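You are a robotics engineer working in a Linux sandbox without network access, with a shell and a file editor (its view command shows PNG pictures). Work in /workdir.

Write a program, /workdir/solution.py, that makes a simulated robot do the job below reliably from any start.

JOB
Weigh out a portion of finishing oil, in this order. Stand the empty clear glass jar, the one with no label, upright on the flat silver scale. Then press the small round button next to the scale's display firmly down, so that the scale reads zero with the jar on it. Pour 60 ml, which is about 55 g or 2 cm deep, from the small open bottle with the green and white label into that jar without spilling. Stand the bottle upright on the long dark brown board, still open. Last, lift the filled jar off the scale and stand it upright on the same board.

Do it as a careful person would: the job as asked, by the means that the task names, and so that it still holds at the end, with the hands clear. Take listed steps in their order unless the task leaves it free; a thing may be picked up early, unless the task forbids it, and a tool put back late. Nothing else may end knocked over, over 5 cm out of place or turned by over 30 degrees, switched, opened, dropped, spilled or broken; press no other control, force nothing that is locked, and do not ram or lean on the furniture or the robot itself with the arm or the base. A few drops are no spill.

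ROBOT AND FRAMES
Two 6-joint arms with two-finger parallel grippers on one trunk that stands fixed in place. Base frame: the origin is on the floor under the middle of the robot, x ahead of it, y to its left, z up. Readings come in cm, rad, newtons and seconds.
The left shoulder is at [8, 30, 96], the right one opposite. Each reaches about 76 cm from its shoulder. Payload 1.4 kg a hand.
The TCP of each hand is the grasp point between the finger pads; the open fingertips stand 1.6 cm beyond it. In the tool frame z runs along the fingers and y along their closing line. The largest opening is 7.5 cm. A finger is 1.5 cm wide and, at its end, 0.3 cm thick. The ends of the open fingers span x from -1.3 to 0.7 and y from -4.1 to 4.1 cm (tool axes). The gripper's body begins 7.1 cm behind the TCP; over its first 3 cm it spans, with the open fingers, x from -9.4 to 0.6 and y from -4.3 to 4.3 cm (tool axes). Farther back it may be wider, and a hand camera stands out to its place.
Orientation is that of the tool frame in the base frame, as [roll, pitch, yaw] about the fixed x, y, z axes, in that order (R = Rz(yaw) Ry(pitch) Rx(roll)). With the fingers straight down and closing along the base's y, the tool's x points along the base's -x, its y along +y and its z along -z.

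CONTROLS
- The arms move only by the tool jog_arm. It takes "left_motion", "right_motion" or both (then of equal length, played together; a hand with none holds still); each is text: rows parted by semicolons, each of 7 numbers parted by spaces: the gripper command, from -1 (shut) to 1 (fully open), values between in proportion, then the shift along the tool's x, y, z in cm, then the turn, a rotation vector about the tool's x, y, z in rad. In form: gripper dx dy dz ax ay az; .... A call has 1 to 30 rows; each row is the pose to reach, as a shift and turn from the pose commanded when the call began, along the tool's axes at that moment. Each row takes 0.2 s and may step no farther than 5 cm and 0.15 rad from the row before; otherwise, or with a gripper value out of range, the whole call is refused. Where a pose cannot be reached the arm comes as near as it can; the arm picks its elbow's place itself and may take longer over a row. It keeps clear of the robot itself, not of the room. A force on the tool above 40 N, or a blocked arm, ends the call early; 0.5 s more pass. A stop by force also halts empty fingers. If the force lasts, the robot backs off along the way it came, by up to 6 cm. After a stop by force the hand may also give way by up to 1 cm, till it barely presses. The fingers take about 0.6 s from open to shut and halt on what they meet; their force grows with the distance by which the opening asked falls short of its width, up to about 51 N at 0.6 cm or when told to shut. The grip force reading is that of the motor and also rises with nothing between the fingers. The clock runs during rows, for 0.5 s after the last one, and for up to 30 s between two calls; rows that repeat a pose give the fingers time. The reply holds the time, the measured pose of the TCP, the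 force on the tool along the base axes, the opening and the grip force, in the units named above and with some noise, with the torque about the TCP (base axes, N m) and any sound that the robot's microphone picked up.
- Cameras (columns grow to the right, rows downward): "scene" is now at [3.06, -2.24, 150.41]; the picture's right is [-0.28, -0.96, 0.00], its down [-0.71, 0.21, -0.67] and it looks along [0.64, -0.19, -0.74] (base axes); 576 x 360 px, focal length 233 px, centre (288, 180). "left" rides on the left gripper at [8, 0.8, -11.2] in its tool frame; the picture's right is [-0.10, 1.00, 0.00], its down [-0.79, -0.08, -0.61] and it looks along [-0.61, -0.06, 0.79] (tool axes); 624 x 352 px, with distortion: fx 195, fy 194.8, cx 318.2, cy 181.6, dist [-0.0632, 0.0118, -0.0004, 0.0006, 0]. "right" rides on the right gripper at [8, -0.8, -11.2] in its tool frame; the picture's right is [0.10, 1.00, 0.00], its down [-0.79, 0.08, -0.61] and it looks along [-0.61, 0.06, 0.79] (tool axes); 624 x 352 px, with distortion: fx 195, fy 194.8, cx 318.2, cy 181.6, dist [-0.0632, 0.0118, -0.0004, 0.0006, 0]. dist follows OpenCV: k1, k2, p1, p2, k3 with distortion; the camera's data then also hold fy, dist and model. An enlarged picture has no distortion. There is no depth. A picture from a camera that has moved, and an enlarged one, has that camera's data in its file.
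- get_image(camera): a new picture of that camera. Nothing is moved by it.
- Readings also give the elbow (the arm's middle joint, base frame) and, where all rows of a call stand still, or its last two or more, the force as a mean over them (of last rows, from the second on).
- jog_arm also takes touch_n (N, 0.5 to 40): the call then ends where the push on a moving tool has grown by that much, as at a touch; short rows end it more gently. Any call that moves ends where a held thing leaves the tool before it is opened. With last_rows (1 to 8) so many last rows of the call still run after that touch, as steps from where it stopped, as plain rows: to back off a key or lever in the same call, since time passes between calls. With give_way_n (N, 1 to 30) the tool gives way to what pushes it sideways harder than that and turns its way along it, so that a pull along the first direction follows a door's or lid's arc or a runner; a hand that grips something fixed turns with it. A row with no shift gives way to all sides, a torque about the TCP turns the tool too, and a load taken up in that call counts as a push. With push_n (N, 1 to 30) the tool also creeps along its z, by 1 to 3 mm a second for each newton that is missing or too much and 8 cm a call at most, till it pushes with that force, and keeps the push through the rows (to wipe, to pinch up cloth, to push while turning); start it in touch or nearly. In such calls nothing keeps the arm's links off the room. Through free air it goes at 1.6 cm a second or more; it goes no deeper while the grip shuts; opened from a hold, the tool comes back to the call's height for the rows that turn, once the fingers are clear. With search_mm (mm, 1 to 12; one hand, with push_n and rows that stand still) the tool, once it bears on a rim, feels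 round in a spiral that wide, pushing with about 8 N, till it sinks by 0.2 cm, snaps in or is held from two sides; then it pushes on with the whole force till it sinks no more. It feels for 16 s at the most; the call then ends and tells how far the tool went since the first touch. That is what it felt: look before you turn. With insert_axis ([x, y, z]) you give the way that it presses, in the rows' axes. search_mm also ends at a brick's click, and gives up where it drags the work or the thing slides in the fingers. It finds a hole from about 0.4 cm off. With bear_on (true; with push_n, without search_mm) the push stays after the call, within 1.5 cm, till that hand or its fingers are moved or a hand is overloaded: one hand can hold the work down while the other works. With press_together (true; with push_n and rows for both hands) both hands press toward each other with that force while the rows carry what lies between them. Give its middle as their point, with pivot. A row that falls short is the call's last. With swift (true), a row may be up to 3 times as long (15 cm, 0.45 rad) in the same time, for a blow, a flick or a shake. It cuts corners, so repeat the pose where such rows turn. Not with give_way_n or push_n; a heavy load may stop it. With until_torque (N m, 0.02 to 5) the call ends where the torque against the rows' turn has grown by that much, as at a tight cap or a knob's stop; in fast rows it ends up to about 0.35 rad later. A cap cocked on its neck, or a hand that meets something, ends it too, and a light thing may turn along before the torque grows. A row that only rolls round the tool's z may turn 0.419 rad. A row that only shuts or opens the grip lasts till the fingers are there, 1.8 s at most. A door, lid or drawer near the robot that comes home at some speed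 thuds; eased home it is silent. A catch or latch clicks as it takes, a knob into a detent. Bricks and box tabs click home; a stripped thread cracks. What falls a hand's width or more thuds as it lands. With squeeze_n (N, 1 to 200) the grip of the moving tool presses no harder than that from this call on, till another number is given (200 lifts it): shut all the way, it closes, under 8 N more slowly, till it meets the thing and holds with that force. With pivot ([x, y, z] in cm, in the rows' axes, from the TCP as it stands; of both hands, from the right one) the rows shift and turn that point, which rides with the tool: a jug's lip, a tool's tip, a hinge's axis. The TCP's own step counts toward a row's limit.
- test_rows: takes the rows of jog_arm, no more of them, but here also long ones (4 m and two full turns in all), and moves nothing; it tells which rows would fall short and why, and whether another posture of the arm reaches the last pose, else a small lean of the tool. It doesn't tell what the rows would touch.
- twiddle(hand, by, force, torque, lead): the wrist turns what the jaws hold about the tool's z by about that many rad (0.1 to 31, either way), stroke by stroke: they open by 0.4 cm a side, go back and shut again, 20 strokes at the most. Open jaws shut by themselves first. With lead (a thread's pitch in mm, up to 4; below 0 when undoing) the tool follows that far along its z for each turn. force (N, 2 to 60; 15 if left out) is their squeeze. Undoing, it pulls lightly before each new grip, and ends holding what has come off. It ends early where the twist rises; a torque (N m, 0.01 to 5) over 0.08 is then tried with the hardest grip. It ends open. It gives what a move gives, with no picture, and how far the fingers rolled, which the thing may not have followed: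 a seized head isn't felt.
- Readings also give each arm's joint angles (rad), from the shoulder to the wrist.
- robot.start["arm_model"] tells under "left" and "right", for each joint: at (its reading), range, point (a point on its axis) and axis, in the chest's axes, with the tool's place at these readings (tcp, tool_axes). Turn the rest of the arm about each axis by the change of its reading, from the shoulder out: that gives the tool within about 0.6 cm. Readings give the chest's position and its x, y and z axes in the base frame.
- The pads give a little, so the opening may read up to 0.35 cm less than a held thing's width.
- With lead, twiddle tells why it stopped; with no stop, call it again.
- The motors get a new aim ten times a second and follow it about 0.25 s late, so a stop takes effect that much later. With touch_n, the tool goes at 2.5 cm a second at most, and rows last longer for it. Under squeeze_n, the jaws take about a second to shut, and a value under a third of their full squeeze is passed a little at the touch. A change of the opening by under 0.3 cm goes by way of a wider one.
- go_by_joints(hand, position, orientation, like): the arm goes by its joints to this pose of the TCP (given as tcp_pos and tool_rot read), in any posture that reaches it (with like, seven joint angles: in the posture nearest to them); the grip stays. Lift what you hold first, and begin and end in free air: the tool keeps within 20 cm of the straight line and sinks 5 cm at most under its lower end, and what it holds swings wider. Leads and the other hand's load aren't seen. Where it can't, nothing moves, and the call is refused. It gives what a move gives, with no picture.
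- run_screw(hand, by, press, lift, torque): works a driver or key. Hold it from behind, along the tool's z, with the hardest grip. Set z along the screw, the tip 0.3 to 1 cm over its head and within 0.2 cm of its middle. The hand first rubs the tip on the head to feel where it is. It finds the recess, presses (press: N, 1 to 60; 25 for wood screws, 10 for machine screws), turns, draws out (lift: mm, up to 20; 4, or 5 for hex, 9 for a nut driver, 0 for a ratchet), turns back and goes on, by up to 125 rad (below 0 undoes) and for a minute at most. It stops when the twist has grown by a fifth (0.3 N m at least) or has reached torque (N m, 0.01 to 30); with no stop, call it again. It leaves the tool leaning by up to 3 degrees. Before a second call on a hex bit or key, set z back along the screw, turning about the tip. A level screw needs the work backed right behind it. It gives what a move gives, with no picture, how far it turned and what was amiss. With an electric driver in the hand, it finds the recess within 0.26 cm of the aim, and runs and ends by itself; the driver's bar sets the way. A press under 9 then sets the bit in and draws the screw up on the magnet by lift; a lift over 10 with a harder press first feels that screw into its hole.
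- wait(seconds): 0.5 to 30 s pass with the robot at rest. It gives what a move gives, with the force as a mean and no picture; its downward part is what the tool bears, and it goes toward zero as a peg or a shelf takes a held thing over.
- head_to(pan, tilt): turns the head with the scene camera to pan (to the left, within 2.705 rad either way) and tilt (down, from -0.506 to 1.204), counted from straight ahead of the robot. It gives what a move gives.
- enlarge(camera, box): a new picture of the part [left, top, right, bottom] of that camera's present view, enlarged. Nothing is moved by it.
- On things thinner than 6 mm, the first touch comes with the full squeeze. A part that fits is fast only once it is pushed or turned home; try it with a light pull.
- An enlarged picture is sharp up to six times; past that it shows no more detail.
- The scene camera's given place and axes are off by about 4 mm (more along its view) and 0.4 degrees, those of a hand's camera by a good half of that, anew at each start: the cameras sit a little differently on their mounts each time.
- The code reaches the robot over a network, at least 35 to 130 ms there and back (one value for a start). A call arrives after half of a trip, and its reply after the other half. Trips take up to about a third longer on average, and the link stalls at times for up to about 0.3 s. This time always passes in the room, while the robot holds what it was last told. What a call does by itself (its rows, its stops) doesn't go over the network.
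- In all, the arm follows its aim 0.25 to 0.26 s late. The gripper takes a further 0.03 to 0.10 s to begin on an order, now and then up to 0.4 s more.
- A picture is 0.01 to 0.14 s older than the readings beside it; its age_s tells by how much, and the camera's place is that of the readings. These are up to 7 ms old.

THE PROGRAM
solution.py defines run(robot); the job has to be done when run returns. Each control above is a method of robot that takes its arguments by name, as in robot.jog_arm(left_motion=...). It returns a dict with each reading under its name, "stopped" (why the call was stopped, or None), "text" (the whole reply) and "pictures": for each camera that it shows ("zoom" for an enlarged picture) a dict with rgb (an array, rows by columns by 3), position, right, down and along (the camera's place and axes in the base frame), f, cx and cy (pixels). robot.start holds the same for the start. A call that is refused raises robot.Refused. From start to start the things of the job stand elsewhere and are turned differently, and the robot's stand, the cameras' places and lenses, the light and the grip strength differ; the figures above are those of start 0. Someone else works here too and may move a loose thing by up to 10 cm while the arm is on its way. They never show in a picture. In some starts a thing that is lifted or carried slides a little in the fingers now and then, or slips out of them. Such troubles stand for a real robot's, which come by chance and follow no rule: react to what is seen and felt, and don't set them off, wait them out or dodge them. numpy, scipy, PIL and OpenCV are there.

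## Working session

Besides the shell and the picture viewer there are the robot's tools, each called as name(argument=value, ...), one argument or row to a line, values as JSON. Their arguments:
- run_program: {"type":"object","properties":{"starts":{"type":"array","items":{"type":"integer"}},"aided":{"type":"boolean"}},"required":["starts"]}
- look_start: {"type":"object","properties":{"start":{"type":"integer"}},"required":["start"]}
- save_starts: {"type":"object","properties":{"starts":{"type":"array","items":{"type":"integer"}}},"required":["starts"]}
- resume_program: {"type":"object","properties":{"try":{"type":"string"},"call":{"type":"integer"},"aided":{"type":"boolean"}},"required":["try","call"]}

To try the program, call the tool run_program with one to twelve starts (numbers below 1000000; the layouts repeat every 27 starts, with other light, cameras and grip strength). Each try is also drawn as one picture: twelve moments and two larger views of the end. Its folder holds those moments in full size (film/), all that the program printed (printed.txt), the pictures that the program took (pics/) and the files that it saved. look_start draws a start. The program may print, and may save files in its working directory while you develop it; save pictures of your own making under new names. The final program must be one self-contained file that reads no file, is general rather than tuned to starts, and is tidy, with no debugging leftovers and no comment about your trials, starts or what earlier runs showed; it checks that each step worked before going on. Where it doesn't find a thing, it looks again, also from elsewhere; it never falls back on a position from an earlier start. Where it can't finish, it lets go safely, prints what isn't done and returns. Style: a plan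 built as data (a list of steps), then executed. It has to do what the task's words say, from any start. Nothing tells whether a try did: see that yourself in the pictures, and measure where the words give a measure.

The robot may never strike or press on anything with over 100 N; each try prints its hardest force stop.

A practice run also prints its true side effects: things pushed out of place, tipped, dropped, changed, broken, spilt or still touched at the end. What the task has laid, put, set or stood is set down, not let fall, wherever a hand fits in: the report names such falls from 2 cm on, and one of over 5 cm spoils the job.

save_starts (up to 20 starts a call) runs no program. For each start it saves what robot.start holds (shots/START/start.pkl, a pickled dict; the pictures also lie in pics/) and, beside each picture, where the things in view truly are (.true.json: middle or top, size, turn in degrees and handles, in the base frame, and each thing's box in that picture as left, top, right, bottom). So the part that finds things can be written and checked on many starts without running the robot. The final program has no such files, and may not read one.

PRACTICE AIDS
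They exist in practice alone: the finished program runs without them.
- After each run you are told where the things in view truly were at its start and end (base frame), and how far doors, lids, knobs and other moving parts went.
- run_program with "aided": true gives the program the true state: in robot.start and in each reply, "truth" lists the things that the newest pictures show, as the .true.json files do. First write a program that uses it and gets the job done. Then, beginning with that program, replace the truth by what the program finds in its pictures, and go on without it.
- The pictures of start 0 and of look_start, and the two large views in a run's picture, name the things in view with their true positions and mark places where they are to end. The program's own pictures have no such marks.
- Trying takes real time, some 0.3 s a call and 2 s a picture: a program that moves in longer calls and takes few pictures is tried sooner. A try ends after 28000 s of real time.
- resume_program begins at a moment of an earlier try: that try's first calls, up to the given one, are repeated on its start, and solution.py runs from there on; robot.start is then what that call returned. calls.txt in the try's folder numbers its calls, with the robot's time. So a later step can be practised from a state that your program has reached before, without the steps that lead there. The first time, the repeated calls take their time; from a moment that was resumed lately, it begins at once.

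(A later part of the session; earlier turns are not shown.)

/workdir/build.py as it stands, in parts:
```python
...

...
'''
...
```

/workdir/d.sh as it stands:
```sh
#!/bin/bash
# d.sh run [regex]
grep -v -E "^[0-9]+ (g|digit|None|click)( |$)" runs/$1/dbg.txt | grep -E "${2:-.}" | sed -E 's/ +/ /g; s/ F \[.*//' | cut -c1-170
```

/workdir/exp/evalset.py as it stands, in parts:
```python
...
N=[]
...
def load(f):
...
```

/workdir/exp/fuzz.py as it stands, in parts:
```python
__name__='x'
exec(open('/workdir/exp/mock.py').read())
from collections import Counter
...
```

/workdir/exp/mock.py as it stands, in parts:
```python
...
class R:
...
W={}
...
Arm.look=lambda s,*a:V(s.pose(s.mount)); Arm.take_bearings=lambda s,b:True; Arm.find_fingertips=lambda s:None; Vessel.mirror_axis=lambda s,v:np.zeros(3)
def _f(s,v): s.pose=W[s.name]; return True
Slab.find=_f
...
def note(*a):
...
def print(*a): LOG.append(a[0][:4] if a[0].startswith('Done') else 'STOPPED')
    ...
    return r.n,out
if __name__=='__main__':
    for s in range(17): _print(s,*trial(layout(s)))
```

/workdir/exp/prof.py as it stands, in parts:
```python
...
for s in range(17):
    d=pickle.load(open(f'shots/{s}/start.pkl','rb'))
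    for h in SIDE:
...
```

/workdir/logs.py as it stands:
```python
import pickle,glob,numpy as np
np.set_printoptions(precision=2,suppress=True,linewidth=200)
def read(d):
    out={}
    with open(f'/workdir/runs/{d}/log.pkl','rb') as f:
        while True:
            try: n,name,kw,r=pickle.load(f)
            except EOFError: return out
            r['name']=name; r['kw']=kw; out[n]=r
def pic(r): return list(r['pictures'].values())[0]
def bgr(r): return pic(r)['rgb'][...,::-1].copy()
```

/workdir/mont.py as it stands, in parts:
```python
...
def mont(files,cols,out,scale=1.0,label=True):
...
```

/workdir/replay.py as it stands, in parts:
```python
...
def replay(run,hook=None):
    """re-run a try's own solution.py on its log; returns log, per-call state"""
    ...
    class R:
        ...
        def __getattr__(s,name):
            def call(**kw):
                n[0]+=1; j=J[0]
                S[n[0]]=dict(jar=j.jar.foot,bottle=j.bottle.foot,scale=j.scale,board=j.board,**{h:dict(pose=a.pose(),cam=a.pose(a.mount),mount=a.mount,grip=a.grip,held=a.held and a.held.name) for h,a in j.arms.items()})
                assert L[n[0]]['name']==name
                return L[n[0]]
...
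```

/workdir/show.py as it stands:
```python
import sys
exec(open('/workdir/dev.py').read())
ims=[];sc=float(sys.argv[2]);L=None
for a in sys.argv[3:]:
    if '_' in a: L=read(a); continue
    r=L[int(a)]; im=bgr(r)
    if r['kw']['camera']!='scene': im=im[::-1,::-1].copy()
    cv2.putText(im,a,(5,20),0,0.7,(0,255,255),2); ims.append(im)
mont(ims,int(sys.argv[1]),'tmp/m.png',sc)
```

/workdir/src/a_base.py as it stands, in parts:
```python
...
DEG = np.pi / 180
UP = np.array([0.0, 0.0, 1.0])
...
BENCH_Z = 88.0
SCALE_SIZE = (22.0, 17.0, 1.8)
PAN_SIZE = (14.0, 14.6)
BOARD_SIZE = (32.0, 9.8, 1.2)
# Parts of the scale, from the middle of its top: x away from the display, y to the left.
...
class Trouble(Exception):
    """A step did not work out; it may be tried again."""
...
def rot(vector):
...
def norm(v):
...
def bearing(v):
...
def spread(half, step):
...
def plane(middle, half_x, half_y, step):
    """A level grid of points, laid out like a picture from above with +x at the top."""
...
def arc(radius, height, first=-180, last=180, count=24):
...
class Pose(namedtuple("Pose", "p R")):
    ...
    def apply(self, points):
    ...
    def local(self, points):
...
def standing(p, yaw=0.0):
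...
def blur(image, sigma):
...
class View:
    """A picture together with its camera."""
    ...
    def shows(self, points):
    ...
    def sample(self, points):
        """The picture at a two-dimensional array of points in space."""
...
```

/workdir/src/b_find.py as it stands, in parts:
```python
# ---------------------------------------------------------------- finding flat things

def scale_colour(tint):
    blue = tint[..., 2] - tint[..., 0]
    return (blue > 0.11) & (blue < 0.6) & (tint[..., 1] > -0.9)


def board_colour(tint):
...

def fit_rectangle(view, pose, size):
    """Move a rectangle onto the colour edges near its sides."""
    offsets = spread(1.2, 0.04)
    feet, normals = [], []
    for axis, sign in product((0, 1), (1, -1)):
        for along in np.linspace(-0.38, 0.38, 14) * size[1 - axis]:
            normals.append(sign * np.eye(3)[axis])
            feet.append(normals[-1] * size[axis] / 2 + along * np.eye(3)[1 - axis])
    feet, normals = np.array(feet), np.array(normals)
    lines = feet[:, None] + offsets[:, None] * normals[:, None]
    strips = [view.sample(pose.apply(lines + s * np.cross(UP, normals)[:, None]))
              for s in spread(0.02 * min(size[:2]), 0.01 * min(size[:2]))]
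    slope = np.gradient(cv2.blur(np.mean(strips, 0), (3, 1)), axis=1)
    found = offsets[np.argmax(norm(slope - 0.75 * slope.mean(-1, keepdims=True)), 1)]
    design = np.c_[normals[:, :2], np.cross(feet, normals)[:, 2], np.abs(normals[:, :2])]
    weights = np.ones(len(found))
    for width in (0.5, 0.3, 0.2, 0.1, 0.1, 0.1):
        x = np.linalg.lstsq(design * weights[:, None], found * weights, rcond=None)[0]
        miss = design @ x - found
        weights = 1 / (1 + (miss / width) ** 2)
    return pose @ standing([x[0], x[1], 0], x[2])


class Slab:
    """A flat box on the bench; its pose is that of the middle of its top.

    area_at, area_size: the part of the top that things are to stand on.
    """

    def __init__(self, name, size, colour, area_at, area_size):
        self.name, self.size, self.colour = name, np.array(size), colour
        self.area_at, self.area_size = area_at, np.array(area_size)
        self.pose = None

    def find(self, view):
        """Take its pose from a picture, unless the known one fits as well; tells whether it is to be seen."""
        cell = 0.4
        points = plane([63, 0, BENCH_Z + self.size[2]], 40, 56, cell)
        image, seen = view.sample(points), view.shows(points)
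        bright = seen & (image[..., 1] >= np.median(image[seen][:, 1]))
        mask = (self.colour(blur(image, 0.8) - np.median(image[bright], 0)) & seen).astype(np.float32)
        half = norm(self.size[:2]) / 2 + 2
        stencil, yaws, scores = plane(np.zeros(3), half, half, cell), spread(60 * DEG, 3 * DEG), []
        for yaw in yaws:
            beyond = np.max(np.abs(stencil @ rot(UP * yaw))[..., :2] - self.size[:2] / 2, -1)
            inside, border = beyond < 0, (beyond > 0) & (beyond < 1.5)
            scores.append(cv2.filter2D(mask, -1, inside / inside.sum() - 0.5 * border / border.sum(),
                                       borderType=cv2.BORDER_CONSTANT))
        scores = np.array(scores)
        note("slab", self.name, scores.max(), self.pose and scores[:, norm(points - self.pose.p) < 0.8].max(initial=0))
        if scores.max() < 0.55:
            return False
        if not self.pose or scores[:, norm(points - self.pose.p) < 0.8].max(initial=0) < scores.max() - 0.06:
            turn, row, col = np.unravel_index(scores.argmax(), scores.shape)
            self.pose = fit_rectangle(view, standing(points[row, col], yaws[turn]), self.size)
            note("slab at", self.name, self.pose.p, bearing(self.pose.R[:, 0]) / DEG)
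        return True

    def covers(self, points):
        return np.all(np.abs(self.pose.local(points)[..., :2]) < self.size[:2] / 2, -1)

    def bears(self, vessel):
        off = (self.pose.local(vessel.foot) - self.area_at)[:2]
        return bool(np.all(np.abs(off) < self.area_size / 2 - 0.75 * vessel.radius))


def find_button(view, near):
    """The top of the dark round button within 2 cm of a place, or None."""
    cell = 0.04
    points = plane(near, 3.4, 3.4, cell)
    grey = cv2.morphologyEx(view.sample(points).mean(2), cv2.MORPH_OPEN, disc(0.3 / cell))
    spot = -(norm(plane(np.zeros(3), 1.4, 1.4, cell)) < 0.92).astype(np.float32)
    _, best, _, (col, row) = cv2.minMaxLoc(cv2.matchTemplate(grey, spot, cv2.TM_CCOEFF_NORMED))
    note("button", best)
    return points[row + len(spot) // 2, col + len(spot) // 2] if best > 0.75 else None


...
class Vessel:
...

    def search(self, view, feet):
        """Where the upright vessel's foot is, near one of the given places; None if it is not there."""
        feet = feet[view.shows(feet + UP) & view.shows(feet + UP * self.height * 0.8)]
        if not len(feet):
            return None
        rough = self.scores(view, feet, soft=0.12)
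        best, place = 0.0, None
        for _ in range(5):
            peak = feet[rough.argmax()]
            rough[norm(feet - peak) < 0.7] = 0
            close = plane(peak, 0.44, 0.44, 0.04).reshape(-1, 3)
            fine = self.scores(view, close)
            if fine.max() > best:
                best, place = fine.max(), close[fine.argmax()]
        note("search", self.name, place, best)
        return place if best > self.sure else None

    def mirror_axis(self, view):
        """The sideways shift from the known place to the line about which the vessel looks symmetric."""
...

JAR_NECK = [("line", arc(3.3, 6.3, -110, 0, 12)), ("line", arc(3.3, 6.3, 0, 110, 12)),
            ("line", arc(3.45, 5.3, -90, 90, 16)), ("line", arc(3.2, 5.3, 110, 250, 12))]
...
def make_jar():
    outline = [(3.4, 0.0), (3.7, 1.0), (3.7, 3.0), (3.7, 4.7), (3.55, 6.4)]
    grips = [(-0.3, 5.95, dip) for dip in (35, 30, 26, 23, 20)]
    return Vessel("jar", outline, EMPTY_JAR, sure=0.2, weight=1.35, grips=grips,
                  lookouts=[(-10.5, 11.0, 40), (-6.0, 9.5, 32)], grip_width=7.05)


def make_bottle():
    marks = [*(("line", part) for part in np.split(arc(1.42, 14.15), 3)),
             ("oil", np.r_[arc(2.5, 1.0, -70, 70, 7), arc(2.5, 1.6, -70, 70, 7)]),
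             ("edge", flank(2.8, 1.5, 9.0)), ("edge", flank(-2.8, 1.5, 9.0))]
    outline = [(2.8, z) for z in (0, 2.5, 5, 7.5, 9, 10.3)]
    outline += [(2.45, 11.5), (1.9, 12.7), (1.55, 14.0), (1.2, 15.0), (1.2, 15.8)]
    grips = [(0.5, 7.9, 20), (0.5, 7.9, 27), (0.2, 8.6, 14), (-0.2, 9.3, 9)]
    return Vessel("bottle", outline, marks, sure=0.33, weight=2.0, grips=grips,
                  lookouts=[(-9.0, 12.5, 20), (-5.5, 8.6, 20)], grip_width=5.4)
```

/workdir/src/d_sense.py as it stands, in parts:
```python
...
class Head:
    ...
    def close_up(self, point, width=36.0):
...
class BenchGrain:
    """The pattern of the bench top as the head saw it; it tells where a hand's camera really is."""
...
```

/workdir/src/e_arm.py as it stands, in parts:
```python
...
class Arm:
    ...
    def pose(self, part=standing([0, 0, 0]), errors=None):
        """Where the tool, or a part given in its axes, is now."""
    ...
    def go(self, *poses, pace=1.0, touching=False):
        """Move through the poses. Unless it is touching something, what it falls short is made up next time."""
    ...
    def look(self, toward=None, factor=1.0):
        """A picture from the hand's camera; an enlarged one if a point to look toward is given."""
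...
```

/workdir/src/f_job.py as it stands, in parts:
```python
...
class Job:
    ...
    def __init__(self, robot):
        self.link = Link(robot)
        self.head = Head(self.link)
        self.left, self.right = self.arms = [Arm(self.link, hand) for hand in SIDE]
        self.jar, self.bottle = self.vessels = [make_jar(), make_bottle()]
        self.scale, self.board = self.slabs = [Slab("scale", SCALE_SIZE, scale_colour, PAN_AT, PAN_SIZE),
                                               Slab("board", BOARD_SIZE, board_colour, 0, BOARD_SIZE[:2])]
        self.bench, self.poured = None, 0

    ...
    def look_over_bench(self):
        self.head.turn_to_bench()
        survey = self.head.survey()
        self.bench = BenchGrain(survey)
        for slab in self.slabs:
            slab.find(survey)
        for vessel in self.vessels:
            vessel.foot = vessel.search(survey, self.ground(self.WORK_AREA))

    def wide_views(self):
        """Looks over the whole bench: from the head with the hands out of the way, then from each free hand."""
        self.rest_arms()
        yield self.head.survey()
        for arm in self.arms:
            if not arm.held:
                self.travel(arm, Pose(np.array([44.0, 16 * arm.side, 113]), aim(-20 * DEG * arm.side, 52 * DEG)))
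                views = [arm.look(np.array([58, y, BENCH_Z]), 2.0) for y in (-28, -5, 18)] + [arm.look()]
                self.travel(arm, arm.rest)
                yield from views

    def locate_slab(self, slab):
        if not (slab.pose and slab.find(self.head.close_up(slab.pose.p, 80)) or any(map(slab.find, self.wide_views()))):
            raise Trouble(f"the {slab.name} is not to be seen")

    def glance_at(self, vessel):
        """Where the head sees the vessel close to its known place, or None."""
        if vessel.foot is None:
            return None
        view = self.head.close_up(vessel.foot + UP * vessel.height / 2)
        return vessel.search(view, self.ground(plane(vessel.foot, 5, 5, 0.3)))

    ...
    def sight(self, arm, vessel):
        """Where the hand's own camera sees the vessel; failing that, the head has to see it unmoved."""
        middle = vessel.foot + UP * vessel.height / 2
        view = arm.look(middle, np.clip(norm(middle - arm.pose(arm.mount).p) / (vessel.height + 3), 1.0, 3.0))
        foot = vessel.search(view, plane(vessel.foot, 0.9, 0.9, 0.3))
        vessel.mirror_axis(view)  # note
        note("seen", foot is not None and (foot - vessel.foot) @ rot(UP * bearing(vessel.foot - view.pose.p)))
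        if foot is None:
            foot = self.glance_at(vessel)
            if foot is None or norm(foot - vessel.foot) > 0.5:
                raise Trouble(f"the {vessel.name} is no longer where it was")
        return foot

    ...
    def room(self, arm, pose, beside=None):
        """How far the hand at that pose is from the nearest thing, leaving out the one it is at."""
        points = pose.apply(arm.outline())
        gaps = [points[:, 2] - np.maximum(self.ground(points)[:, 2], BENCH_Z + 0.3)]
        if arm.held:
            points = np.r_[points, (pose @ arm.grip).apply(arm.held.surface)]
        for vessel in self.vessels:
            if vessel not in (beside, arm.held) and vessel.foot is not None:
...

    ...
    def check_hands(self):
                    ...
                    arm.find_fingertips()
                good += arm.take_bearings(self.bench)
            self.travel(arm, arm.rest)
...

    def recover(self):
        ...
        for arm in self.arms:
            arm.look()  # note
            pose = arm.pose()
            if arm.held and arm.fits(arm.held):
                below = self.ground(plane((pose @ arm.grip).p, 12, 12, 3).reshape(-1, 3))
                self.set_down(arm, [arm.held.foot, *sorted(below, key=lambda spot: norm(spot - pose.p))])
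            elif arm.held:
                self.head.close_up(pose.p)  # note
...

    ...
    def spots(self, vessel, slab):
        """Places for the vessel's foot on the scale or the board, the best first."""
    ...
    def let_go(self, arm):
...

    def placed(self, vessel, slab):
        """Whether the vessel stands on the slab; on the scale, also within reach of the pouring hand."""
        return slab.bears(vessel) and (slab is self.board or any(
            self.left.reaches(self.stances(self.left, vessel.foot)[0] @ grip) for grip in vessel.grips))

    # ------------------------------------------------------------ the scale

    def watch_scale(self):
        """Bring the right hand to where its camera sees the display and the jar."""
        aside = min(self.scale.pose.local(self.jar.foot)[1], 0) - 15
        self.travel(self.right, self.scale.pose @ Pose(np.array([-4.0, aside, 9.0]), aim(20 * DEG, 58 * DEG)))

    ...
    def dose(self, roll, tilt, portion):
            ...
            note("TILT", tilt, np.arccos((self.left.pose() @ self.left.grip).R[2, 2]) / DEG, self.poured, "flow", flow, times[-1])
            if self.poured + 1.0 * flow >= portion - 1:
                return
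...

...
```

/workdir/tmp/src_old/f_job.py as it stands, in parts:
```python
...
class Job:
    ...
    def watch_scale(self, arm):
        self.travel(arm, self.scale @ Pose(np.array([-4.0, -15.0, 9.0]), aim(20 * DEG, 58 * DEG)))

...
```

```bash
cd /workdir && sed -i "s/scale=j.scale,board=j.board/scale=getattr(j.scale,'pose',j.scale),board=getattr(j.board,'pose',j.board)/; s/for h,a in j.arms.items()/for h,a in (j.arms.items() if isinstance(j.arms,dict) else zip(('left','right'),j.arms))/" replay.py && python3 - <<'E'
exec(open('/workdir/dev.py').read())
L=read('013_start9'); ims=[]
for n in (184,199,216,256):
    v=View(pic(L[n])); points = plane([63, 0, 89.2], 40, 56, 0.4)
    image, seen = v.sample(points), v.shows(points)
    bright = seen & (image[..., 1] >= np.median(image[seen][:, 1]))
    ref=np.median(image[bright], 0); print(n,np.exp(ref)-12)
    mask = board_colour(blur(image, 0.8) - ref) & seen
    im=((np.exp(image)-12).clip(0,255)*seen[...,None]).astype(np.uint8)[...,::-1].copy(); m=im.copy(); m[mask]=(0,255,0)
    ims+=[cv2.resize(np.hstack([im,m]),None,fx=1.4,fy=1.4)]
mont(ims,2,'tmp/m.png',1)
E
cat tmp/fuzz.txt | cut -c1-260
```

```text
184 [202.54 188.09 174.94]
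199 [209.31 195.23 179.43]
216 [209.12 194.59 178.96]
256 [207.37 193.43 177.98]
1 ('pour', 'jar') [ 64.4 -12.9  89.8] ['rj:d35t0', 's0', 'lb:d20t0', 'roll20', '!the jar is no longer where it was', 's0', 'lb:d20t0', 'roll0', 's0']
1 ('pour', 'bottle') [74.5 -4.2 88. ] ['rj:d35t0', 's0', '!the bottle cannot be reached', 'STOPPED']
(('pour', 'bottle'), 'Done') 39
(('pour', 'bottle'), 'STOPPED') 1
(('pour', 'jar'), 'Done') 39
(('pour', 'jar'), 'STOPPED') 1
(('stand the empty', 'jar'), 'Done') 40
(('stand the filled', 'bottle'), 'Done') 40
(('stand the filled', 'jar'), 'Done') 40
(('zero', 'jar'), 'Done') 40
```

View /workdir/tmp/m.png

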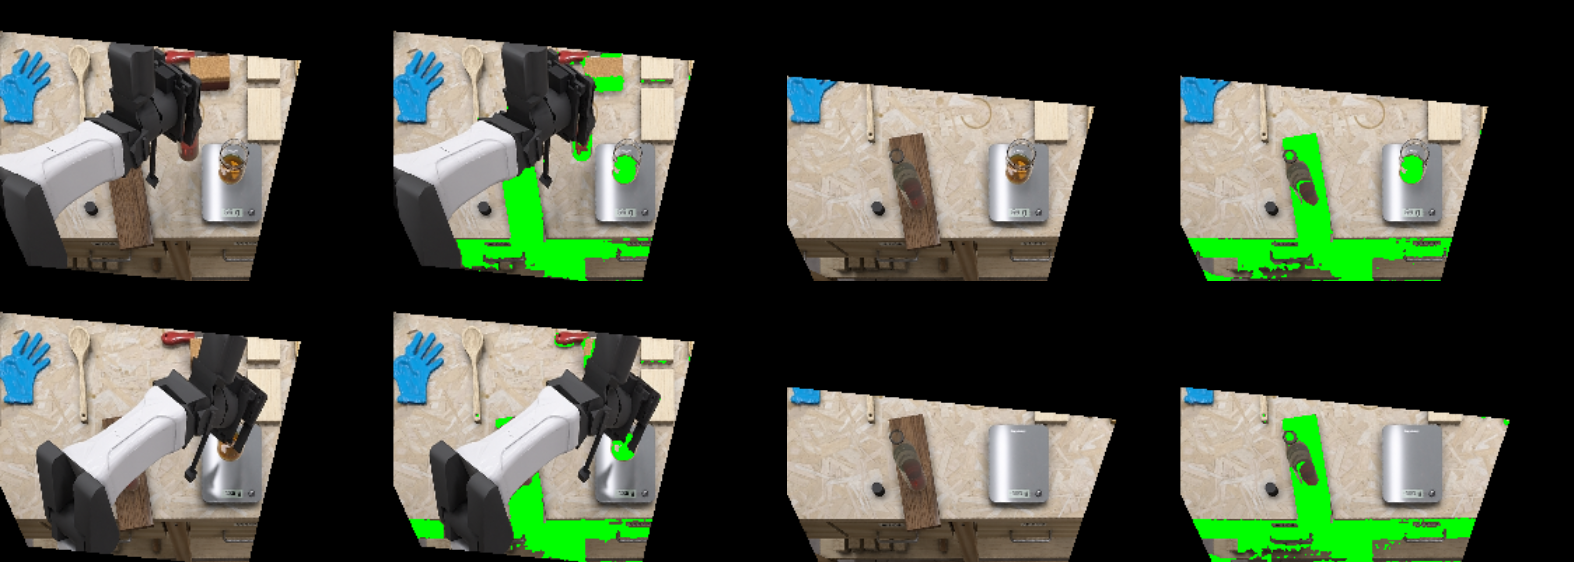

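```bash
cd /workdir && python3 - <<'E'
exec(open('/workdir/dev.py').read())
def tints(v,z):
    points = plane([63, 0, z], 40, 56, 0.4)
    image, seen = v.sample(points), v.shows(points)
    bright = seen & (image[..., 1] >= np.median(image[seen][:, 1]))
    return points,blur(image,0.8)-np.median(image[bright], 0),seen
def bare(t): return (t[...,1]>-0.3)&(t[...,2]-t[...,0]<0.04)
for s in range(17):
    v=View(pickle.load(open(f'shots/{s}/start.pkl','rb'))['pictures']['scene']); P,t,seen=tints(v,88)
    share=(bare(t)&seen).mean(1); x=P[:,0,0]
    i=np.argmax(np.cumsum(share-0.25)); print(s,round(x[i],1),share[i-3:i+5].round(2),end=' | ' if s%2==0 else '\n')
print()
for run in ['013_start9','013_start10','013_start12','013_start14']:
    L,S,J=replay(run); B=Pose(*S[15]['board']); C=Pose(*S[15]['scale']); o=[]
    for n in L:
        if L[n]['name']=='enlarge' and L[n]['kw']['camera']=='scene' and n>15 and L[n]['kw']['box'][2]-L[n]['kw']['box'][0]>190:
            v=View(pic(L[n])); r=[]
            for Q,size in ((B,BOARD_SIZE),(C,SCALE_SIZE)):
                P,t,seen=tints(v,Q.p[2]); ins=np.all(np.abs(Q.local(P)[...,:2])<np.array(size[:2])/2-0.5,-1); r.append((bare(t)&seen)[ins].mean())
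            o.append(f"{n}:{r[0]:.2f}/{r[1]:.2f}")
    print(run,*o[:10])
E
```

```text
0 47.4 [0.61 0.6  0.63 0.61 0.05 0.   0.   0.  ] | 1 48.2 [0.76 0.76 0.8  0.73 0.   0.   0.   0.  ]
2 42.2 [0.53 0.52 0.53 0.54 0.2  0.   0.   0.  ] | 3 37.4 [0.58 0.59 0.61 0.48 0.13 0.   0.   0.  ]
4 38.2 [0.6  0.61 0.64 0.63 0.   0.   0.   0.  ] | 5 47.8 [0.76 0.77 0.78 0.74 0.   0.   0.   0.  ]
6 43.0 [0.42 0.43 0.44 0.42 0.22 0.02 0.   0.  ] | 7 43.4 [0.44 0.46 0.52 0.5  0.21 0.   0.   0.  ]
8 42.2 [0.53 0.54 0.56 0.51 0.   0.   0.   0.  ] | 9 36.2 [0.7  0.72 0.76 0.63 0.   0.   0.01 0.01]
10 47.4 [0.7  0.74 0.81 0.66 0.24 0.   0.   0.  ] | 11 42.2 [0.55 0.57 0.54 0.26 0.   0.   0.   0.  ]
12 46.6 [0.62 0.63 0.64 0.52 0.09 0.   0.   0.  ] | 13 47.4 [0.64 0.67 0.67 0.67 0.12 0.   0.   0.  ]
14 46.6 [0.63 0.64 0.66 0.56 0.11 0.   0.   0.  ] | 15 37.0 [0.6  0.62 0.64 0.44 0.   0.   0.   0.  ]
16 47.8 [0.58 0.58 0.6  0.57 0.09 0.   0.   0.  ] | 
013_start9 32:0.00/0.00 33:0.00/0.00 54:0.00/0.00 55:0.00/0.00 73:0.00/0.00 184:0.00/0.02 198:0.00/0.01 199:0.00/0.01 216:0.00/0.01 255:0.00/0.00
013_start10 32:0.01/0.00 33:0.02/0.00 51:0.02/0.00 162:0.02/0.00 176:0.02/0.00 177:0.04/0.00 193:0.02/0.00 207:0.02/0.00 208:0.03/0.00
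013_start12 32:0.00/0.00 33:0.00/0.00 48:0.00/0.00 144:0.00/0.03 158:0.05/0.03 159:0.06/0.04 181:0.06/0.01 195:0.05/0.00 196:0.06/0.00
013_start14 32:0.02/0.00 33:0.03/0.00 48:0.02/0.00 149:0.01/0.01 163:0.06/0.00 164:0.07/0.00 181:0.04/0.00 195:0.05/0.00 196:0.06/0.00
```

```bash
cd /workdir && for s in 10 12 14; do echo == $s; bash d.sh 013_start$s 'TROUBLE|search|seen|mirror|pick|stands|HEARD|POURED|register|button' | sed -E 's/search (jar|bottle) \[[^]]*\]/\1/; s/(register [0-9]+ [0-9]+) [0-9.]+ chi/\1 chi/; s/\] \[.*//' | tr '\n' ';' ; echo; done; python3 exp/inhand.py 013_start10 013_start12 013_start14;  python3 exp/moves.py 013_start10 013_start12 013_start14
```

```text
== 10
11 jar 0.53;11 bottle 0.63;14 register 424 409 chi 0.8 [-0.45 0.08 -0.06;16 register 217 191 chi 1.6 [-0.09 -0.08 0.1 ;18 register 284 268 chi 1.6 [ 0.09 -0.17 -0.06;20 register 166 151 chi 2.4 [ 0.25 -0.12 -0.13;24 register 386 364 chi 0.9 [ 0.06 -0.08 0.33;26 register 255 204 chi 1.6 [-0.15 0.24 -0.1 ;28 register 262 230 chi 1.5 [ 0.03 0.18 -0.03;30 register 261 228 chi 1.8 [ 0.07 -0. -0.06;34 jar 0.62;35 bottle 0.59;35 pick right jar [ 65.84 -34.28 88. ] dip 35.0 turn 0.0;37 register 221 204 chi 0.8 [0.03 0.02 0.04;38 jar 0.55;38 mirror jar -0.04 0.36;38 seen [-0.2 -0.04 0. ];40 jar 0.38;40 mirror jar -0.08 0.29;40 seen [-0.08 -0.08 0. ];64 jar 0.46;64 stands [ 61.12 -13.3 89.8 ;66 register 260 212 chi 1.5 [0.08 0.05 0.01;67 button 0.79;67 button [ 52.62 -21.59 90.1 ;75 jar 0.12;75 mirror jar -0.72 0.03;75 seen False;76 jar 0.45;78 HEARD click;83 jar 0.34;83 mirror jar -0.2 0.28;83 seen [-0.15 -0.24 0. ];86 bottle 0.56;86 pick left bottle [60.66 -0.16 88. ] dip 20.0 turn 0.0;88 register 19 11 chi 0.9 [0.04 0.09 0. ;89 bottle 0.76;89 mirror bottle -0.16 0.15;89 seen [ 0.34 -0.1 0. ];91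 bottle 0.85;91 mirror bottle 0.16 0.2;91 seen [-0.11 0.21 0. ];99 jar 0.32;99 mirror jar -0.16 0.25;99 seen [-0.03 -0.25 0. ];101 jar 0.33;101 mirror jar -0.12 0.28;101 seen [-0.07 -0.23 0. ];103 jar 0.33;103 mirror jar -0.16 0.35;103 seen [ 0.05 -0.44 0. ];161 POURED 57;175 bottle 0.64;175 stands [71.39 11.84 89.2 ;178 jar 0.4;179 bottle 0.63;179 pick left jar [ 61.16 -13.26 89.8 ] dip 26.0 turn 0.0;181 register 126 103 chi 1.5 [ 0.08 -0.03 -0.06;182 jar 0.61;182 mirror jar -0.16 0.4;182 seen [ 0.12 -0.08 0. ];184 jar 0.63;184 mirror jar 0.16 0.34;184 seen [0.76 0.16 0. ];206 jar 0.49;206 stands [59.31 11.72 89.2 ;206 STEP see that the bottle still stands on the board;209 jar 0.48;210 bottle 0.63;
== 12
11 jar 0.45;11 bottle 0.61;14 register 395 383 chi 2.0 [-0.86 1.1 0.24;16 register 208 182 chi 2.3 [-0.28 -0.14 -0.22;18 register 266 253 chi 1.7 [ 0.09 -0.17 -0.03;20 register 163 152 chi 2.0 [ 0.09 -0.17 -0.24;24 register 442 424 chi 2.7 [-0.41 1.46 0.18;26 register 289 254 chi 1.1 [-0.02 0.14 -0.07;28 register 305 273 chi 2.1 [ 0.1 0.17 -0.16;30 register 175 150 chi 1.9 [ 0.03 -0.2 -0.05;34 jar 0.57;35 bottle 0.64;35 pick right jar [ 63.52 -30.68 88. ] dip 35.0 turn 0.0;37 register 227 218 chi 1.1 [ 0.04 -0. 0.02;38 jar 0.56;38 mirror jar 0.04 0.52;38 seen [-0.16 0. 0. ];40 jar 0.35;40 mirror jar 0.0 0.33;40 seen [-0.08 0.04 0. ];60 jar 0.44;60 stands [60.86 -8.83 89.8 ;62 register 282 222 chi 1.3 [ 0.08 -0.03 0.05;63 button 0.81;63 button [ 51.96 -16.22 90.1 ;65 jar 0.11;65 mirror jar -0.12 0.19;65 seen False;66 jar 0.44;67 HEARD click;73 jar 0.4;73 mirror jar -0.12 0.44;73 seen [-0.15 -0.16 0. ];76 bottle 0.66;76 pick left bottle [65.4 3.52 88. ] dip 20.0 turn 0.0;78 register 19 11 chi 0.7 [0.02 0.06 0.01;79 bottle 0.78;79 mirror bottle -0.08 0.22;79 seen [ 0.93 -0.13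 0. ];81 bottle 0.9;81 mirror bottle -0.04 0.25;81 seen [ 0.33 -0.08 0. ];89 jar 0.41;89 mirror jar -0.12 0.31;89 seen [ 0.17 -0.24 0. ];91 jar 0.42;91 mirror jar -0.12 0.33;91 seen [ 0.15 -0.21 0. ];93 jar 0.4;93 mirror jar -0.12 0.35;93 seen [ 0.13 -0.18 0. ];143 POURED 54;157 bottle 0.59;157 stands [74.28 18.11 89.2 ;160 jar 0.47;161 bottle 0.59;161 pick left jar [60.82 -8.87 89.8 ] dip 30.0 turn 0.0;163 register 144 114 chi 1.1 [ 0.01 0.1 -0.06;164 jar 0.6;164 mirror jar 0.0 0.37;164 seen [0.1 0.13 0. ];166 jar 0.51;166 mirror jar 0.04 0.27;166 seen [0.64 0.21 0. ];194 jar 0.41;194 stands [62.71 18.49 89.2 ;194 STEP see that the bottle still stands on the board;197 jar 0.38;198 bottle 0.57;
== 14
11 jar 0.47;11 bottle 0.7;14 register 420 394 chi 1.6 [-1.06 1.01 0.62;16 register 221 184 chi 2.6 [-0.07 -0.3 -0.38;18 register 286 255 chi 1.4 [ 0.01 -0.14 0.01;20 register 137 119 chi 1.3 [-0.08 0.22 0.19;24 register 393 338 chi 1.4 [-0.93 0.27 -0.1 ;26 register 268 227 chi 1.7 [-0.04 0.17 0.02;28 register 285 233 chi 1.9 [ 0.04 0.21 -0.03;30 register 234 201 chi 2.3 [ 0.24 0.02 -0.18;34 jar 0.56;35 bottle 0.71;35 pick right jar [ 57.96 -33.84 88. ] dip 35.0 turn -0.0;37 register 236 208 chi 2.1 [-0.12 -0.07 0.19;38 jar 0.54;38 mirror jar 0.12 0.5;38 seen [-0.26 0.11 0. ];40 jar 0.24;40 mirror jar 0.08 0.52;40 seen [ 0.67 -1.07 0. ];60 jar 0.36;60 stands [ 60.28 -13.06 89.8 ;62 register 282 232 chi 1.5 [ 0.04 -0.07 0.03;63 button 0.78;63 button [ 51.89 -20.94 90.1 ;65 jar 0.17;65 mirror jar -0.08 0.07;65 seen False;66 jar 0.35;68 HEARD click;73 jar 0.42;73 mirror jar -0.04 0.42;73 seen [-0.05 -0.13 0. ];76 bottle 0.73;76 pick left bottle [61.86 2.76 88. ] dip 20.0 turn 0.0;78 register 24 11 chi 1.0 [-0.04 0.11 0.01;79 bottle 0.74;79 mirror bottle -0.04 0.25;79 seen [ 0.04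 -0.07 0. ];81 bottle 0.79;81 mirror bottle -0.04 0.33;81 seen [-0.11 -0.06 0. ];90 jar 0.38;90 mirror jar -0.04 0.35;90 seen [ 0.12 -0.18 0. ];92 jar 0.39;92 mirror jar 0.0 0.38;92 seen [ 0.21 -0.17 0. ];94 jar 0.37;94 mirror jar 0.0 0.38;94 seen [ 0.21 -0.17 0. ];148 POURED 56;162 bottle 0.67;162 stands [74.25 15.04 89.2 ;165 jar 0.44;166 bottle 0.66;166 pick left jar [ 60.4 -13.3 89.8] dip 23.0 turn 0.0;168 register 138 103 chi 0.8 [ 0.06 -0.03 -0.02;169 jar 0.58;169 mirror jar 0.04 0.43;169 seen [-0.1 0.15 0. ];171 jar 0.49;171 mirror jar 0.04 0.27;171 seen [0.34 0.03 0. ];194 jar 0.41;194 stands [61.91 14.54 89.2 ;194 STEP see that the bottle still stands on the board;197 jar 0.4;198 bottle 0.64;
013_start10
   48 jog_ right jar [-0.14  0.13  0.  ] tilt 0 0 7.12 58.0 
   96 jog_ left bottle [ 0.09 -0.14  0.  ] tilt 0 0 5.36 58.0 
   127 jog_ left bottle [-0.08 -0.36 -0.35] tilt 85 85 5.35 57.4 
   169 jog_ left bottle [ 0.04 -0.05 -0.09] tilt 3 1 5.36 54.8 
   190 jog_ left jar [-0.01 -0.17  0.  ] tilt 0 0 7.1 55.3 
013_start12
   45 jog_ right jar [ 0.68 -0.32  0.  ] tilt 0 0 7.08 49.1 
   86 jog_ left bottle [ 0.56 -0.28  0.  ] tilt 1 0 5.38 50.4 
   90 jog_ left bottle [ 0.41 -0.68 -0.13] tilt 1 0 5.38 50.5 
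   92 jog_ left bottle [ 0.32 -0.37 -0.37] tilt 65 65 5.38 50.4 
   178 jog_ left jar [ 0.6  -0.63  0.  ] tilt 0 0 7.11 49.1 
   180 jog_ left jar [ 0.58 -0.32 -0.23] tilt 3 3 7.11 49.8 
   182 jog_ left jar [ 0.75 -0.57  0.16] tilt 1 1 7.11 49.6 
013_start14
   45 jog_ right jar [ 0.73 -0.56 -0.  ] tilt 0 0 7.06 56.4 
   87 jog_ left bottle [ 0.47 -0.7   0.  ] tilt 1 0 5.42 54.6 
   93 jog_ left bottle [ 0.46 -0.65 -0.39] tilt 65 65 5.42 55.2 
   150 jog_ left bottle [ 0.24 -1.06 -0.2 ] tilt 1 1 5.39 54.3 
   178 jog_ left jar [ 0.41 -0.42  0.  ] tilt 0 0 6.99 55.5 
   182 jog_ left jar [ 0.21 -0.96 -0.08] tilt 1 1 6.99 55.2 
```

```bash
cd /workdir && bash d.sh 013_start9 'TROUBLE|search|seen|pick|stands|HEARD|button' | awk '$1>30 && $1<130' | tr '\n' ';'; echo; for s in 9 10 12 14; do bash d.sh 013_start$s 'TILT|POURED' | awk '$2=="POURED"{print "=> "$3} $2=="TILT" && $3>80{printf "%.1f:%s@%.1f ",$3,$5,$8}'; done; python3 show.py 3 0.85 013_start10 67 75 76 013_start14 63 65 66 40 38 94
```

```text
34 search jar [ 47.7 -35.64 88. ] 0.56;35 search bottle [42.66 3.62 88. ] 0.55;35 pick right jar [ 47.7 -35.64 88. ] dip 35.0 turn 0.0;38 search jar [ 47.58 -35.52 88. ] 0.56;38 seen [-0.13 0.11 0. ];40 search jar [ 47.26 -35.06 88. ] 0.34;40 seen [-0.49 0.54 0. ];47 TROUBLE the right arm was stopped: stopped in row 9 (right hand): the held thing left the tool; the commanded pose is now the measured one;56 search jar [ 47.43 -35.67 88. ] 0.57;57 search bottle [42.66 3.62 88. ] 0.55;57 pick right jar [ 47.43 -35.67 88. ] dip 35.0 turn 0.0;60 search jar [ 47.31 -35.55 88. ] 0.53;60 seen [-0.13 0.11 0. ];62 search jar [ 47.17 -35.85 88. ] 0.29;62 seen [-0.24 -0.2 0. ];85 search jar [53.08 -9.67 89.8 ] 0.55;85 stands [53.08 -9.67 89.8 ] [0.08 0.04 0. ];88 button 0.84;88 button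 [ 41.69 -15.57 90.1 ] [ 42.01 -15.53 90.1 ];90 search jar [ 53.14 -10.33 89.8 ] 0.02;90 seen False;91 search jar [53.08 -9.67 89.8 ] 0.54;93 HEARD click;98 search jar [ 53.16 -10.01 89.8 ] 0.53;98 seen [-0.2 -0.28 0. ];101 search bottle [42.66 3.62 88. ] 0.54;101 pick left bottle [42.66 3.62 88. ] dip 20.0 turn -0.0;104 search bottle [42.5 3.68 88. ] 0.6;104 seen [-0.16 -0.05 0. ];106 search bottle [42.58 3.88 88. ] 0.78;106 seen [-0.22 0.15 0. ];115 search jar [53.08 -9.79 89.8 ] 0.49;115 seen [-0.09 -0.08 0. ];117 search jar [53.16 -9.89 89.8 ] 0.49;117 seen [-0.11 -0.2 0. ];119 search jar [53.16 -9.87 89.8 ] 0.49;119 seen [-0.1 -0.19 0. ];
81.5:0@181.9 83.0:0@183.2 84.5:0@184.6 86.0:5@185.9 86.8:10@187.1 86.8:15@188.4 86.8:19@189.7 87.1:21@190.9 88.0:26@192.6 88.6:30@193.7 88.9:34@194.9 89.2:39@196.0 89.2:42@197.3 89.2:45@198.7 89.2:48@200.0 89.2:49@201.3 89.2:50@202.7 89.5:51@203.8 89.5:51@205.1 89.9:52@206.3 90.2:54@207.4 => 56
81.5:0@165.7 83.0:0@167.1 84.5:3@168.5 85.8:9@169.9 85.8:14@171.3 85.8:18@172.7 86.2:22@174.2 86.9:28@175.8 87.1:31@177.0 87.6:34@178.2 88.3:38@179.5 88.9:43@181.0 88.9:47@182.4 88.9:49@183.8 88.9:51@185.2 88.9:52@186.6 88.9:53@188.0 89.2:55@189.7 => 57
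81.5:0@152.5 83.0:0@154.0 84.5:6@155.4 85.0:12@156.6 85.0:17@158.0 85.0:20@159.4 85.7:23@160.6 86.5:27@162.3 87.3:33@163.7 87.3:37@165.1 87.7:40@166.3 88.3:44@167.5 88.3:49@168.9 88.3:52@170.3 => 54
81.5:0@142.6 83.0:0@143.8 84.5:5@145.0 85.2:10@146.0 85.2:15@147.2 85.2:19@148.4 85.2:22@149.6 85.8:24@150.9 86.9:28@151.9 87.5:32@152.9 87.5:36@154.1 87.5:39@155.3 88.1:41@156.3 88.7:46@157.6 88.7:50@158.8 88.7:54@160.0 => 56
```

View /workdir/tmp/m.png

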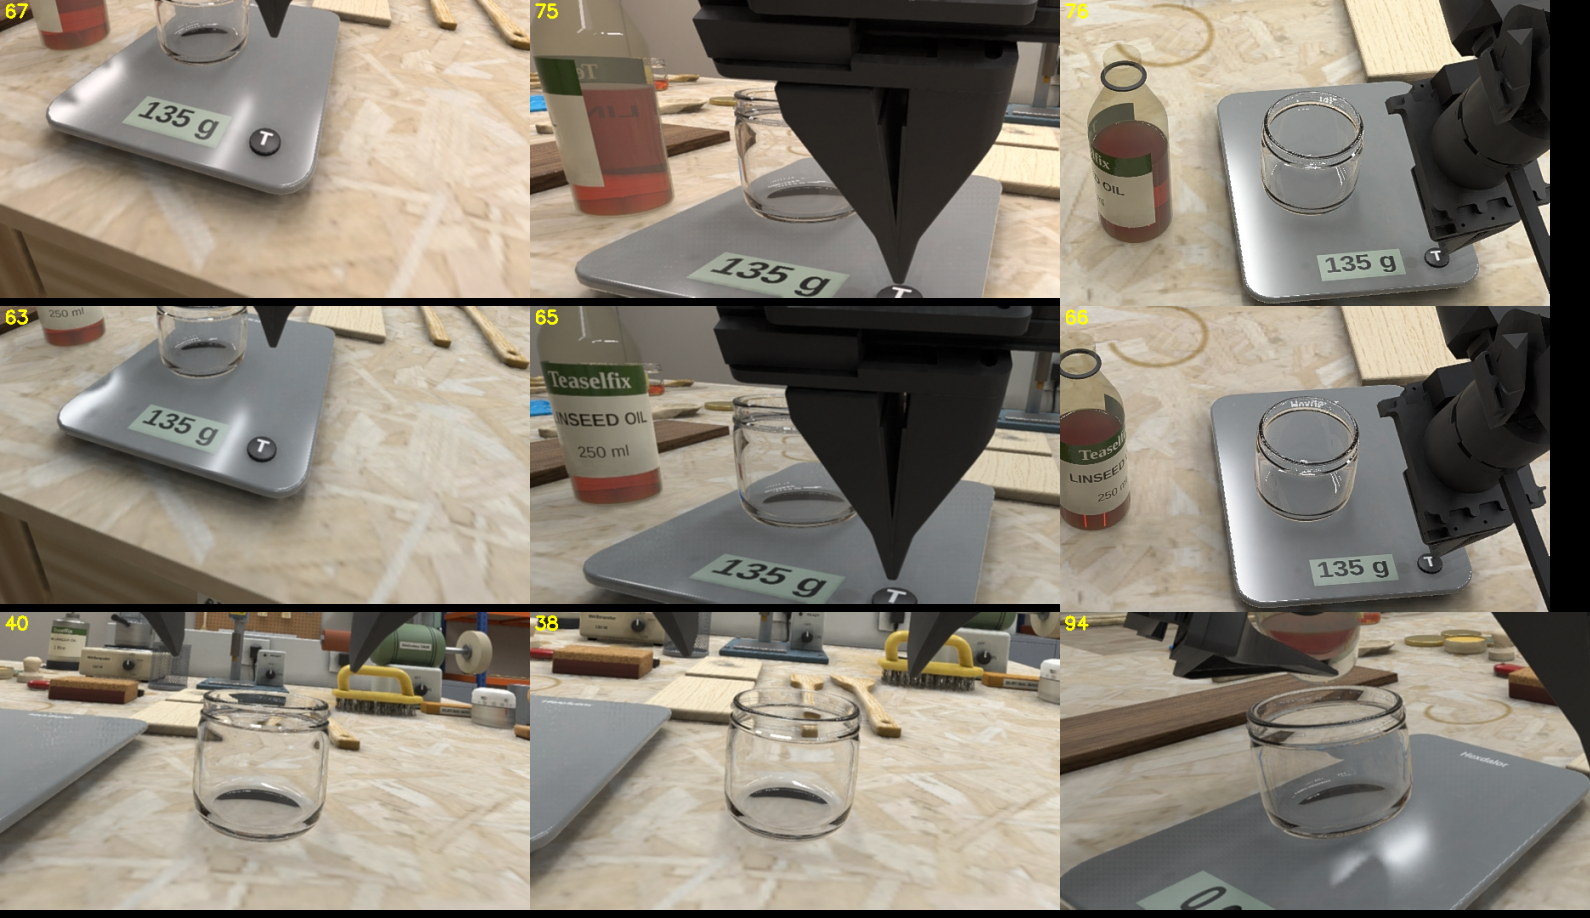

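```bash
cd /workdir && python3 - <<'E'
def sub(path,*pairs):
    s=open(path).read()
    for a,b in zip(pairs[::2],pairs[1::2]):
        if isinstance(a,tuple):
            i=s.index(a[0]); j=s.index(a[1],i); s=s[:i]+b+s[j:]
        else:
            assert s.count(a)==1,(a,s.count(a)); s=s.replace(a,b)
    open(path,'w').write(s)
import inspect
open('ed.py','w').write('''def sub(path,*pairs):
    s=open(path).read()
    for a,b in zip(pairs[::2],pairs[1::2]):
        if isinstance(a,tuple):
            i=s.index(a[0]); j=s.index(a[1],i); s=s[:i]+b+s[j:]
        else:
            assert s.count(a)==1,(a,s.count(a)); s=s.replace(a,b)
    open(path,'w').write(s)
''')
sub('src/a_base.py','PAN_SIZE = (14.0, 14.6)\n','')
sub('src/b_find.py',
'def scale_colour(tint):','''def from_above(view, height):
    """A level grid over the bench, and its colours against that of the bench top; black where unseen."""
    points = plane([63, 0, BENCH_Z + height], 40, 56, MAP_CELL)
    image, seen = blur(view.sample(points), 0.8), view.shows(points)
    bright = seen & (image[..., 1] >= np.median(image[seen][:, 1]))
    return points, np.where(seen[..., None], image - np.median(image[bright], 0), -9)


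def bench_colour(tint):
    return (tint[..., 1] > -0.3) & (tint[..., 2] - tint[..., 0] < 0.04)


def scale_colour(tint):''',
'# ---------------------------------------------------------------- finding flat things\n','# ---------------------------------------------------------------- finding flat things\n\nMAP_CELL = 0.4\n\n',
'def fit_rectangle(','''def find_bench_edge(view):
    """How far ahead the bench top begins."""
    points, tint = from_above(view, 0)
    return points[np.argmax(np.cumsum(bench_colour(tint).mean(1) - 0.25)), 0, 0]


def fit_rectangle(''',
('class Slab:','def find_button'),'''class Slab:
    """A flat box on the bench; its pose is that of the middle of its top."""

    def __init__(self, name, size, colour):
        self.name, self.size, self.colour = name, np.array(size), colour
        self.pose = None

    def find(self, view, bench_edge):
        """Take the pose from a picture; tells whether it shows the slab."""
        points, tint = from_above(view, self.size[2])
        mask = self.colour(tint) * np.where(points[..., 0] > bench_edge, 1.0, 0.2)
        half = norm(self.size[:2]) / 2 + 2
        stencil, best, rough = plane(np.zeros(3), half, half, MAP_CELL), 0.5, None
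        for yaw in spread(60 * DEG, 3 * DEG):
            beyond = np.max(np.abs(stencil @ rot(UP * yaw))[..., :2] - self.size[:2] / 2, -1)
            inside, border = beyond < 0, (beyond > 0) & (beyond < 1.5)
            score = cv2.filter2D(mask, -1, inside / inside.sum() - 0.5 * border / border.sum(),
                                 borderType=cv2.BORDER_CONSTANT)
            if score.max() > best:
                best, rough = score.max(), standing(points.reshape(-1, 3)[score.argmax()], yaw)
        if rough:
            self.pose = fit_rectangle(view, rough, self.size)
            note("slab", self.name, best, self.pose.p, bearing(self.pose.R[:, 0]) / DEG)
        return bool(rough)

    def covers(self, points):
        return np.all(np.abs(self.pose.local(points)[..., :2]) < self.size[:2] / 2, -1)

    def lies_still(self, view):
        """Whether hardly any bare bench shows at its known place."""
        points, tint = from_above(view, self.size[2])
        note("bare", self.name, np.mean(bench_colour(tint)[self.covers(points)]))
        return np.mean(bench_colour(tint)[self.covers(points)]) < 0.2


''',
('    def search(self','        feet = feet[view'),'''    def search(self, view, feet, expected=False):
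        """Where the upright vessel's foot is, near one of the given places; None if it is not there.

        Where it is expected, a fainter likeness will do.
        """
''',
('        return place if best > self.sure','JAR_NECK ='),'''        return place if best > self.sure * (0.75 if expected else 1) else None


''','sure=0.2,','sure=0.27,','sure=0.33,','sure=0.36,')
sub('src/f_job.py',
('        self.scale, self.board = self.slabs','    # ----'),'''        self.scale, self.board = self.slabs = [Slab("scale", SCALE_SIZE, scale_colour),
                                               Slab("board", BOARD_SIZE, board_colour)]
        self.grain, self.bench_edge, self.poured = None, None, 0

''',
'''        self.bench = BenchGrain(survey)
        for slab in self.slabs:
            slab.find(survey)''','''        self.grain, self.bench_edge = BenchGrain(survey), find_bench_edge(survey)
        for slab in self.slabs:
            slab.find(survey, self.bench_edge)''',
('    def locate_slab','    def glance_at'),'''    def unmoved(self, slab):
        return slab.pose and slab.lies_still(self.head.close_up(slab.pose.p, 80))

    def locate_slab(self, slab):
        if not (self.unmoved(slab) or any(slab.find(view, self.bench_edge) for view in self.wide_views())):
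            raise Trouble(f"the {slab.name} is not to be seen")

''',
'views = [arm.look(np.array([58, y, BENCH_Z]), 2.0) for y in (-28, -5, 18)] + [arm.look()]','views = [arm.look(), *(arm.look(np.array([58, y, BENCH_Z]), 2.0) for y in (-28, -5, 18))]',
'5, 5, 0.3)))','5, 5, 0.3)), expected=True)','0.9, 0.9, 0.3))','0.9, 0.9, 0.3), expected=True)',
'        vessel.mirror_axis(view)  # note\n','',
'''        """How far the hand at that pose is from the nearest thing, leaving out the one it is at."""''','''        """How far the hand at that pose is from any thing but the one it is at, and its load from the bench's edge."""''',
'''            points = np.r_[points, (pose @ arm.grip).apply(arm.held.surface)]
''','''            load = pose @ arm.grip
            points = np.r_[points, load.apply(arm.held.surface)]
            gaps.append([load.p[0] - self.bench_edge])
''',
'''> 0.7:
                break
        arm.look()  # note
        self.let_go(arm)
''','''> 0.7:
                arm.look()  # note
                return self.let_go(arm)
        arm.go(above, pace=0.3)
        raise Trouble(f"nothing bears the {arm.held.name}")
''',
'''        slab.find(self.head.close_up(slab.pose.p, 80))
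''','''        if not self.unmoved(slab):
            raise Trouble(f"the {slab.name} is no longer where it was")
''',
('    def placed(','    # ------'),'''    def placed(self, vessel, slab):
        """Whether the vessel stands at its spot on the scale's pan, or well inside the edges of the board."""
        if slab is self.scale:
            return norm(vessel.foot - self.spots(vessel, slab)[0]) < 1.5
        return slab.covers(vessel.foot + arc(0.8 * vessel.radius, 0)).all()

''',
'''        aside = min(self.scale.pose.local(self.jar.foot)[1], 0) - 15
''','','[-4.0, aside, 9.0]','[-4.0, -15.0, 9.0]',
'if self.poured + 1.0 * flow >= portion - 1:','if self.poured + 0.65 * flow + self.AFTERFLOW >= portion:',
'    TURNS =','    AFTERFLOW = 2  # grams that still run out while the bottle is righted\n    TURNS =')
s=open('src/f_job.py').read().replace('(self.bench)','(self.grain)'); open('src/f_job.py','w').write(s)
s=open('exp/mock.py').read().replace("def _f(s,v): s.pose=W[s.name]; return True","def _f(s,v,e): s.pose=W[s.name]; return True\nSlab.lies_still=lambda s,v:s.pose is W[s.name]\nfind_bench_edge=lambda v:W['scale'].p[0]-14.2"); open('exp/mock.py','w').write(s)
E
python3 exp/mock.py | cut -c1-120 | tail -4; python3 - <<'E'
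exec(open('/workdir/exp/evalset.py').read().split("if __name__")[0])
for f in sorted(glob.glob('tmp/set/*.pkl')):
    sc,bd,D=pickle.load(open(f,'rb')); d=D[0]; v=View.__new__(View); v.__dict__.update(d['view']); v.pose=Pose(*v.pose); v.log=v.log.astype(np.float32)
    e=find_bench_edge(v); N.clear(); o=[]
    for s,ref in ((Slab("scale", SCALE_SIZE, scale_colour),sc),(Slab("board", BOARD_SIZE, board_colour),bd)):
        s.find(v,e); s.lies_still(v); o+=[round(N[-2][2],2),s.pose.p-ref[0],round(N[-1][2],2)]
    print(f[8:],round(sc[0][0]-e,1),*o)
E
python3 build.py
```

```text
13 235 ['rj:d35t0', 's-0', '!nothing bears the jar', 's0', '!nothing bears the jar', 's0', '!nothing bears the jar', 's0
14 235 ['rj:d35t0', 's0', '!nothing bears the jar', 's0', '!nothing bears the jar', 's0', '!nothing bears the jar', 's0'
15 235 ['rj:d35t-0', 's0', '!nothing bears the jar', 's-0', '!nothing bears the jar', 's-0', '!nothing bears the jar', '
16 235 ['rj:d35t0', 's-0', '!nothing bears the jar', 's0', '!nothing bears the jar', 's0', '!nothing bears the jar', 's0
009_start0.pkl 14.0 0.93 [0. 0. 0.] 0.0 0.97 [0. 0. 0.] 0.0
010_start0.pkl 14.0 0.93 [-0.01 -0.    0.  ] 0.0 0.97 [0. 0. 0.] 0.0
011_start1.pkl 14.5 0.96 [-0.  0.  0.] 0.0 0.9 [0. 0. 0.] 0.0
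011_start2.pkl 14.4 0.96 [-0.  0.  0.] 0.0 0.95 [0. 0. 0.] 0.0
011_start3.pkl 14.2 0.96 [0. 0. 0.] 0.0 0.94 [-0. -0.  0.] 0.0
011_start4.pkl 14.1 0.97 [-0.03 -0.    0.  ] 0.0 0.96 [0. 0. 0.] 0.0
011_start5.pkl 14.0 0.96 [-0.  0.  0.] 0.0 0.85 [0. 0. 0.] 0.02
011_start6.pkl 14.2 0.96 [-0. -0.  0.] 0.0 0.81 [ 0.72 -0.01  0.  ] 0.03
011_start7.pkl 14.4 0.96 [0. 0. 0.] 0.0 0.92 [0. 0. 0.] 0.0
011_start8.pkl 14.1 0.96 [-0.  0.  0.] 0.0 0.95 [-0.  0.  0.] 0.0
```

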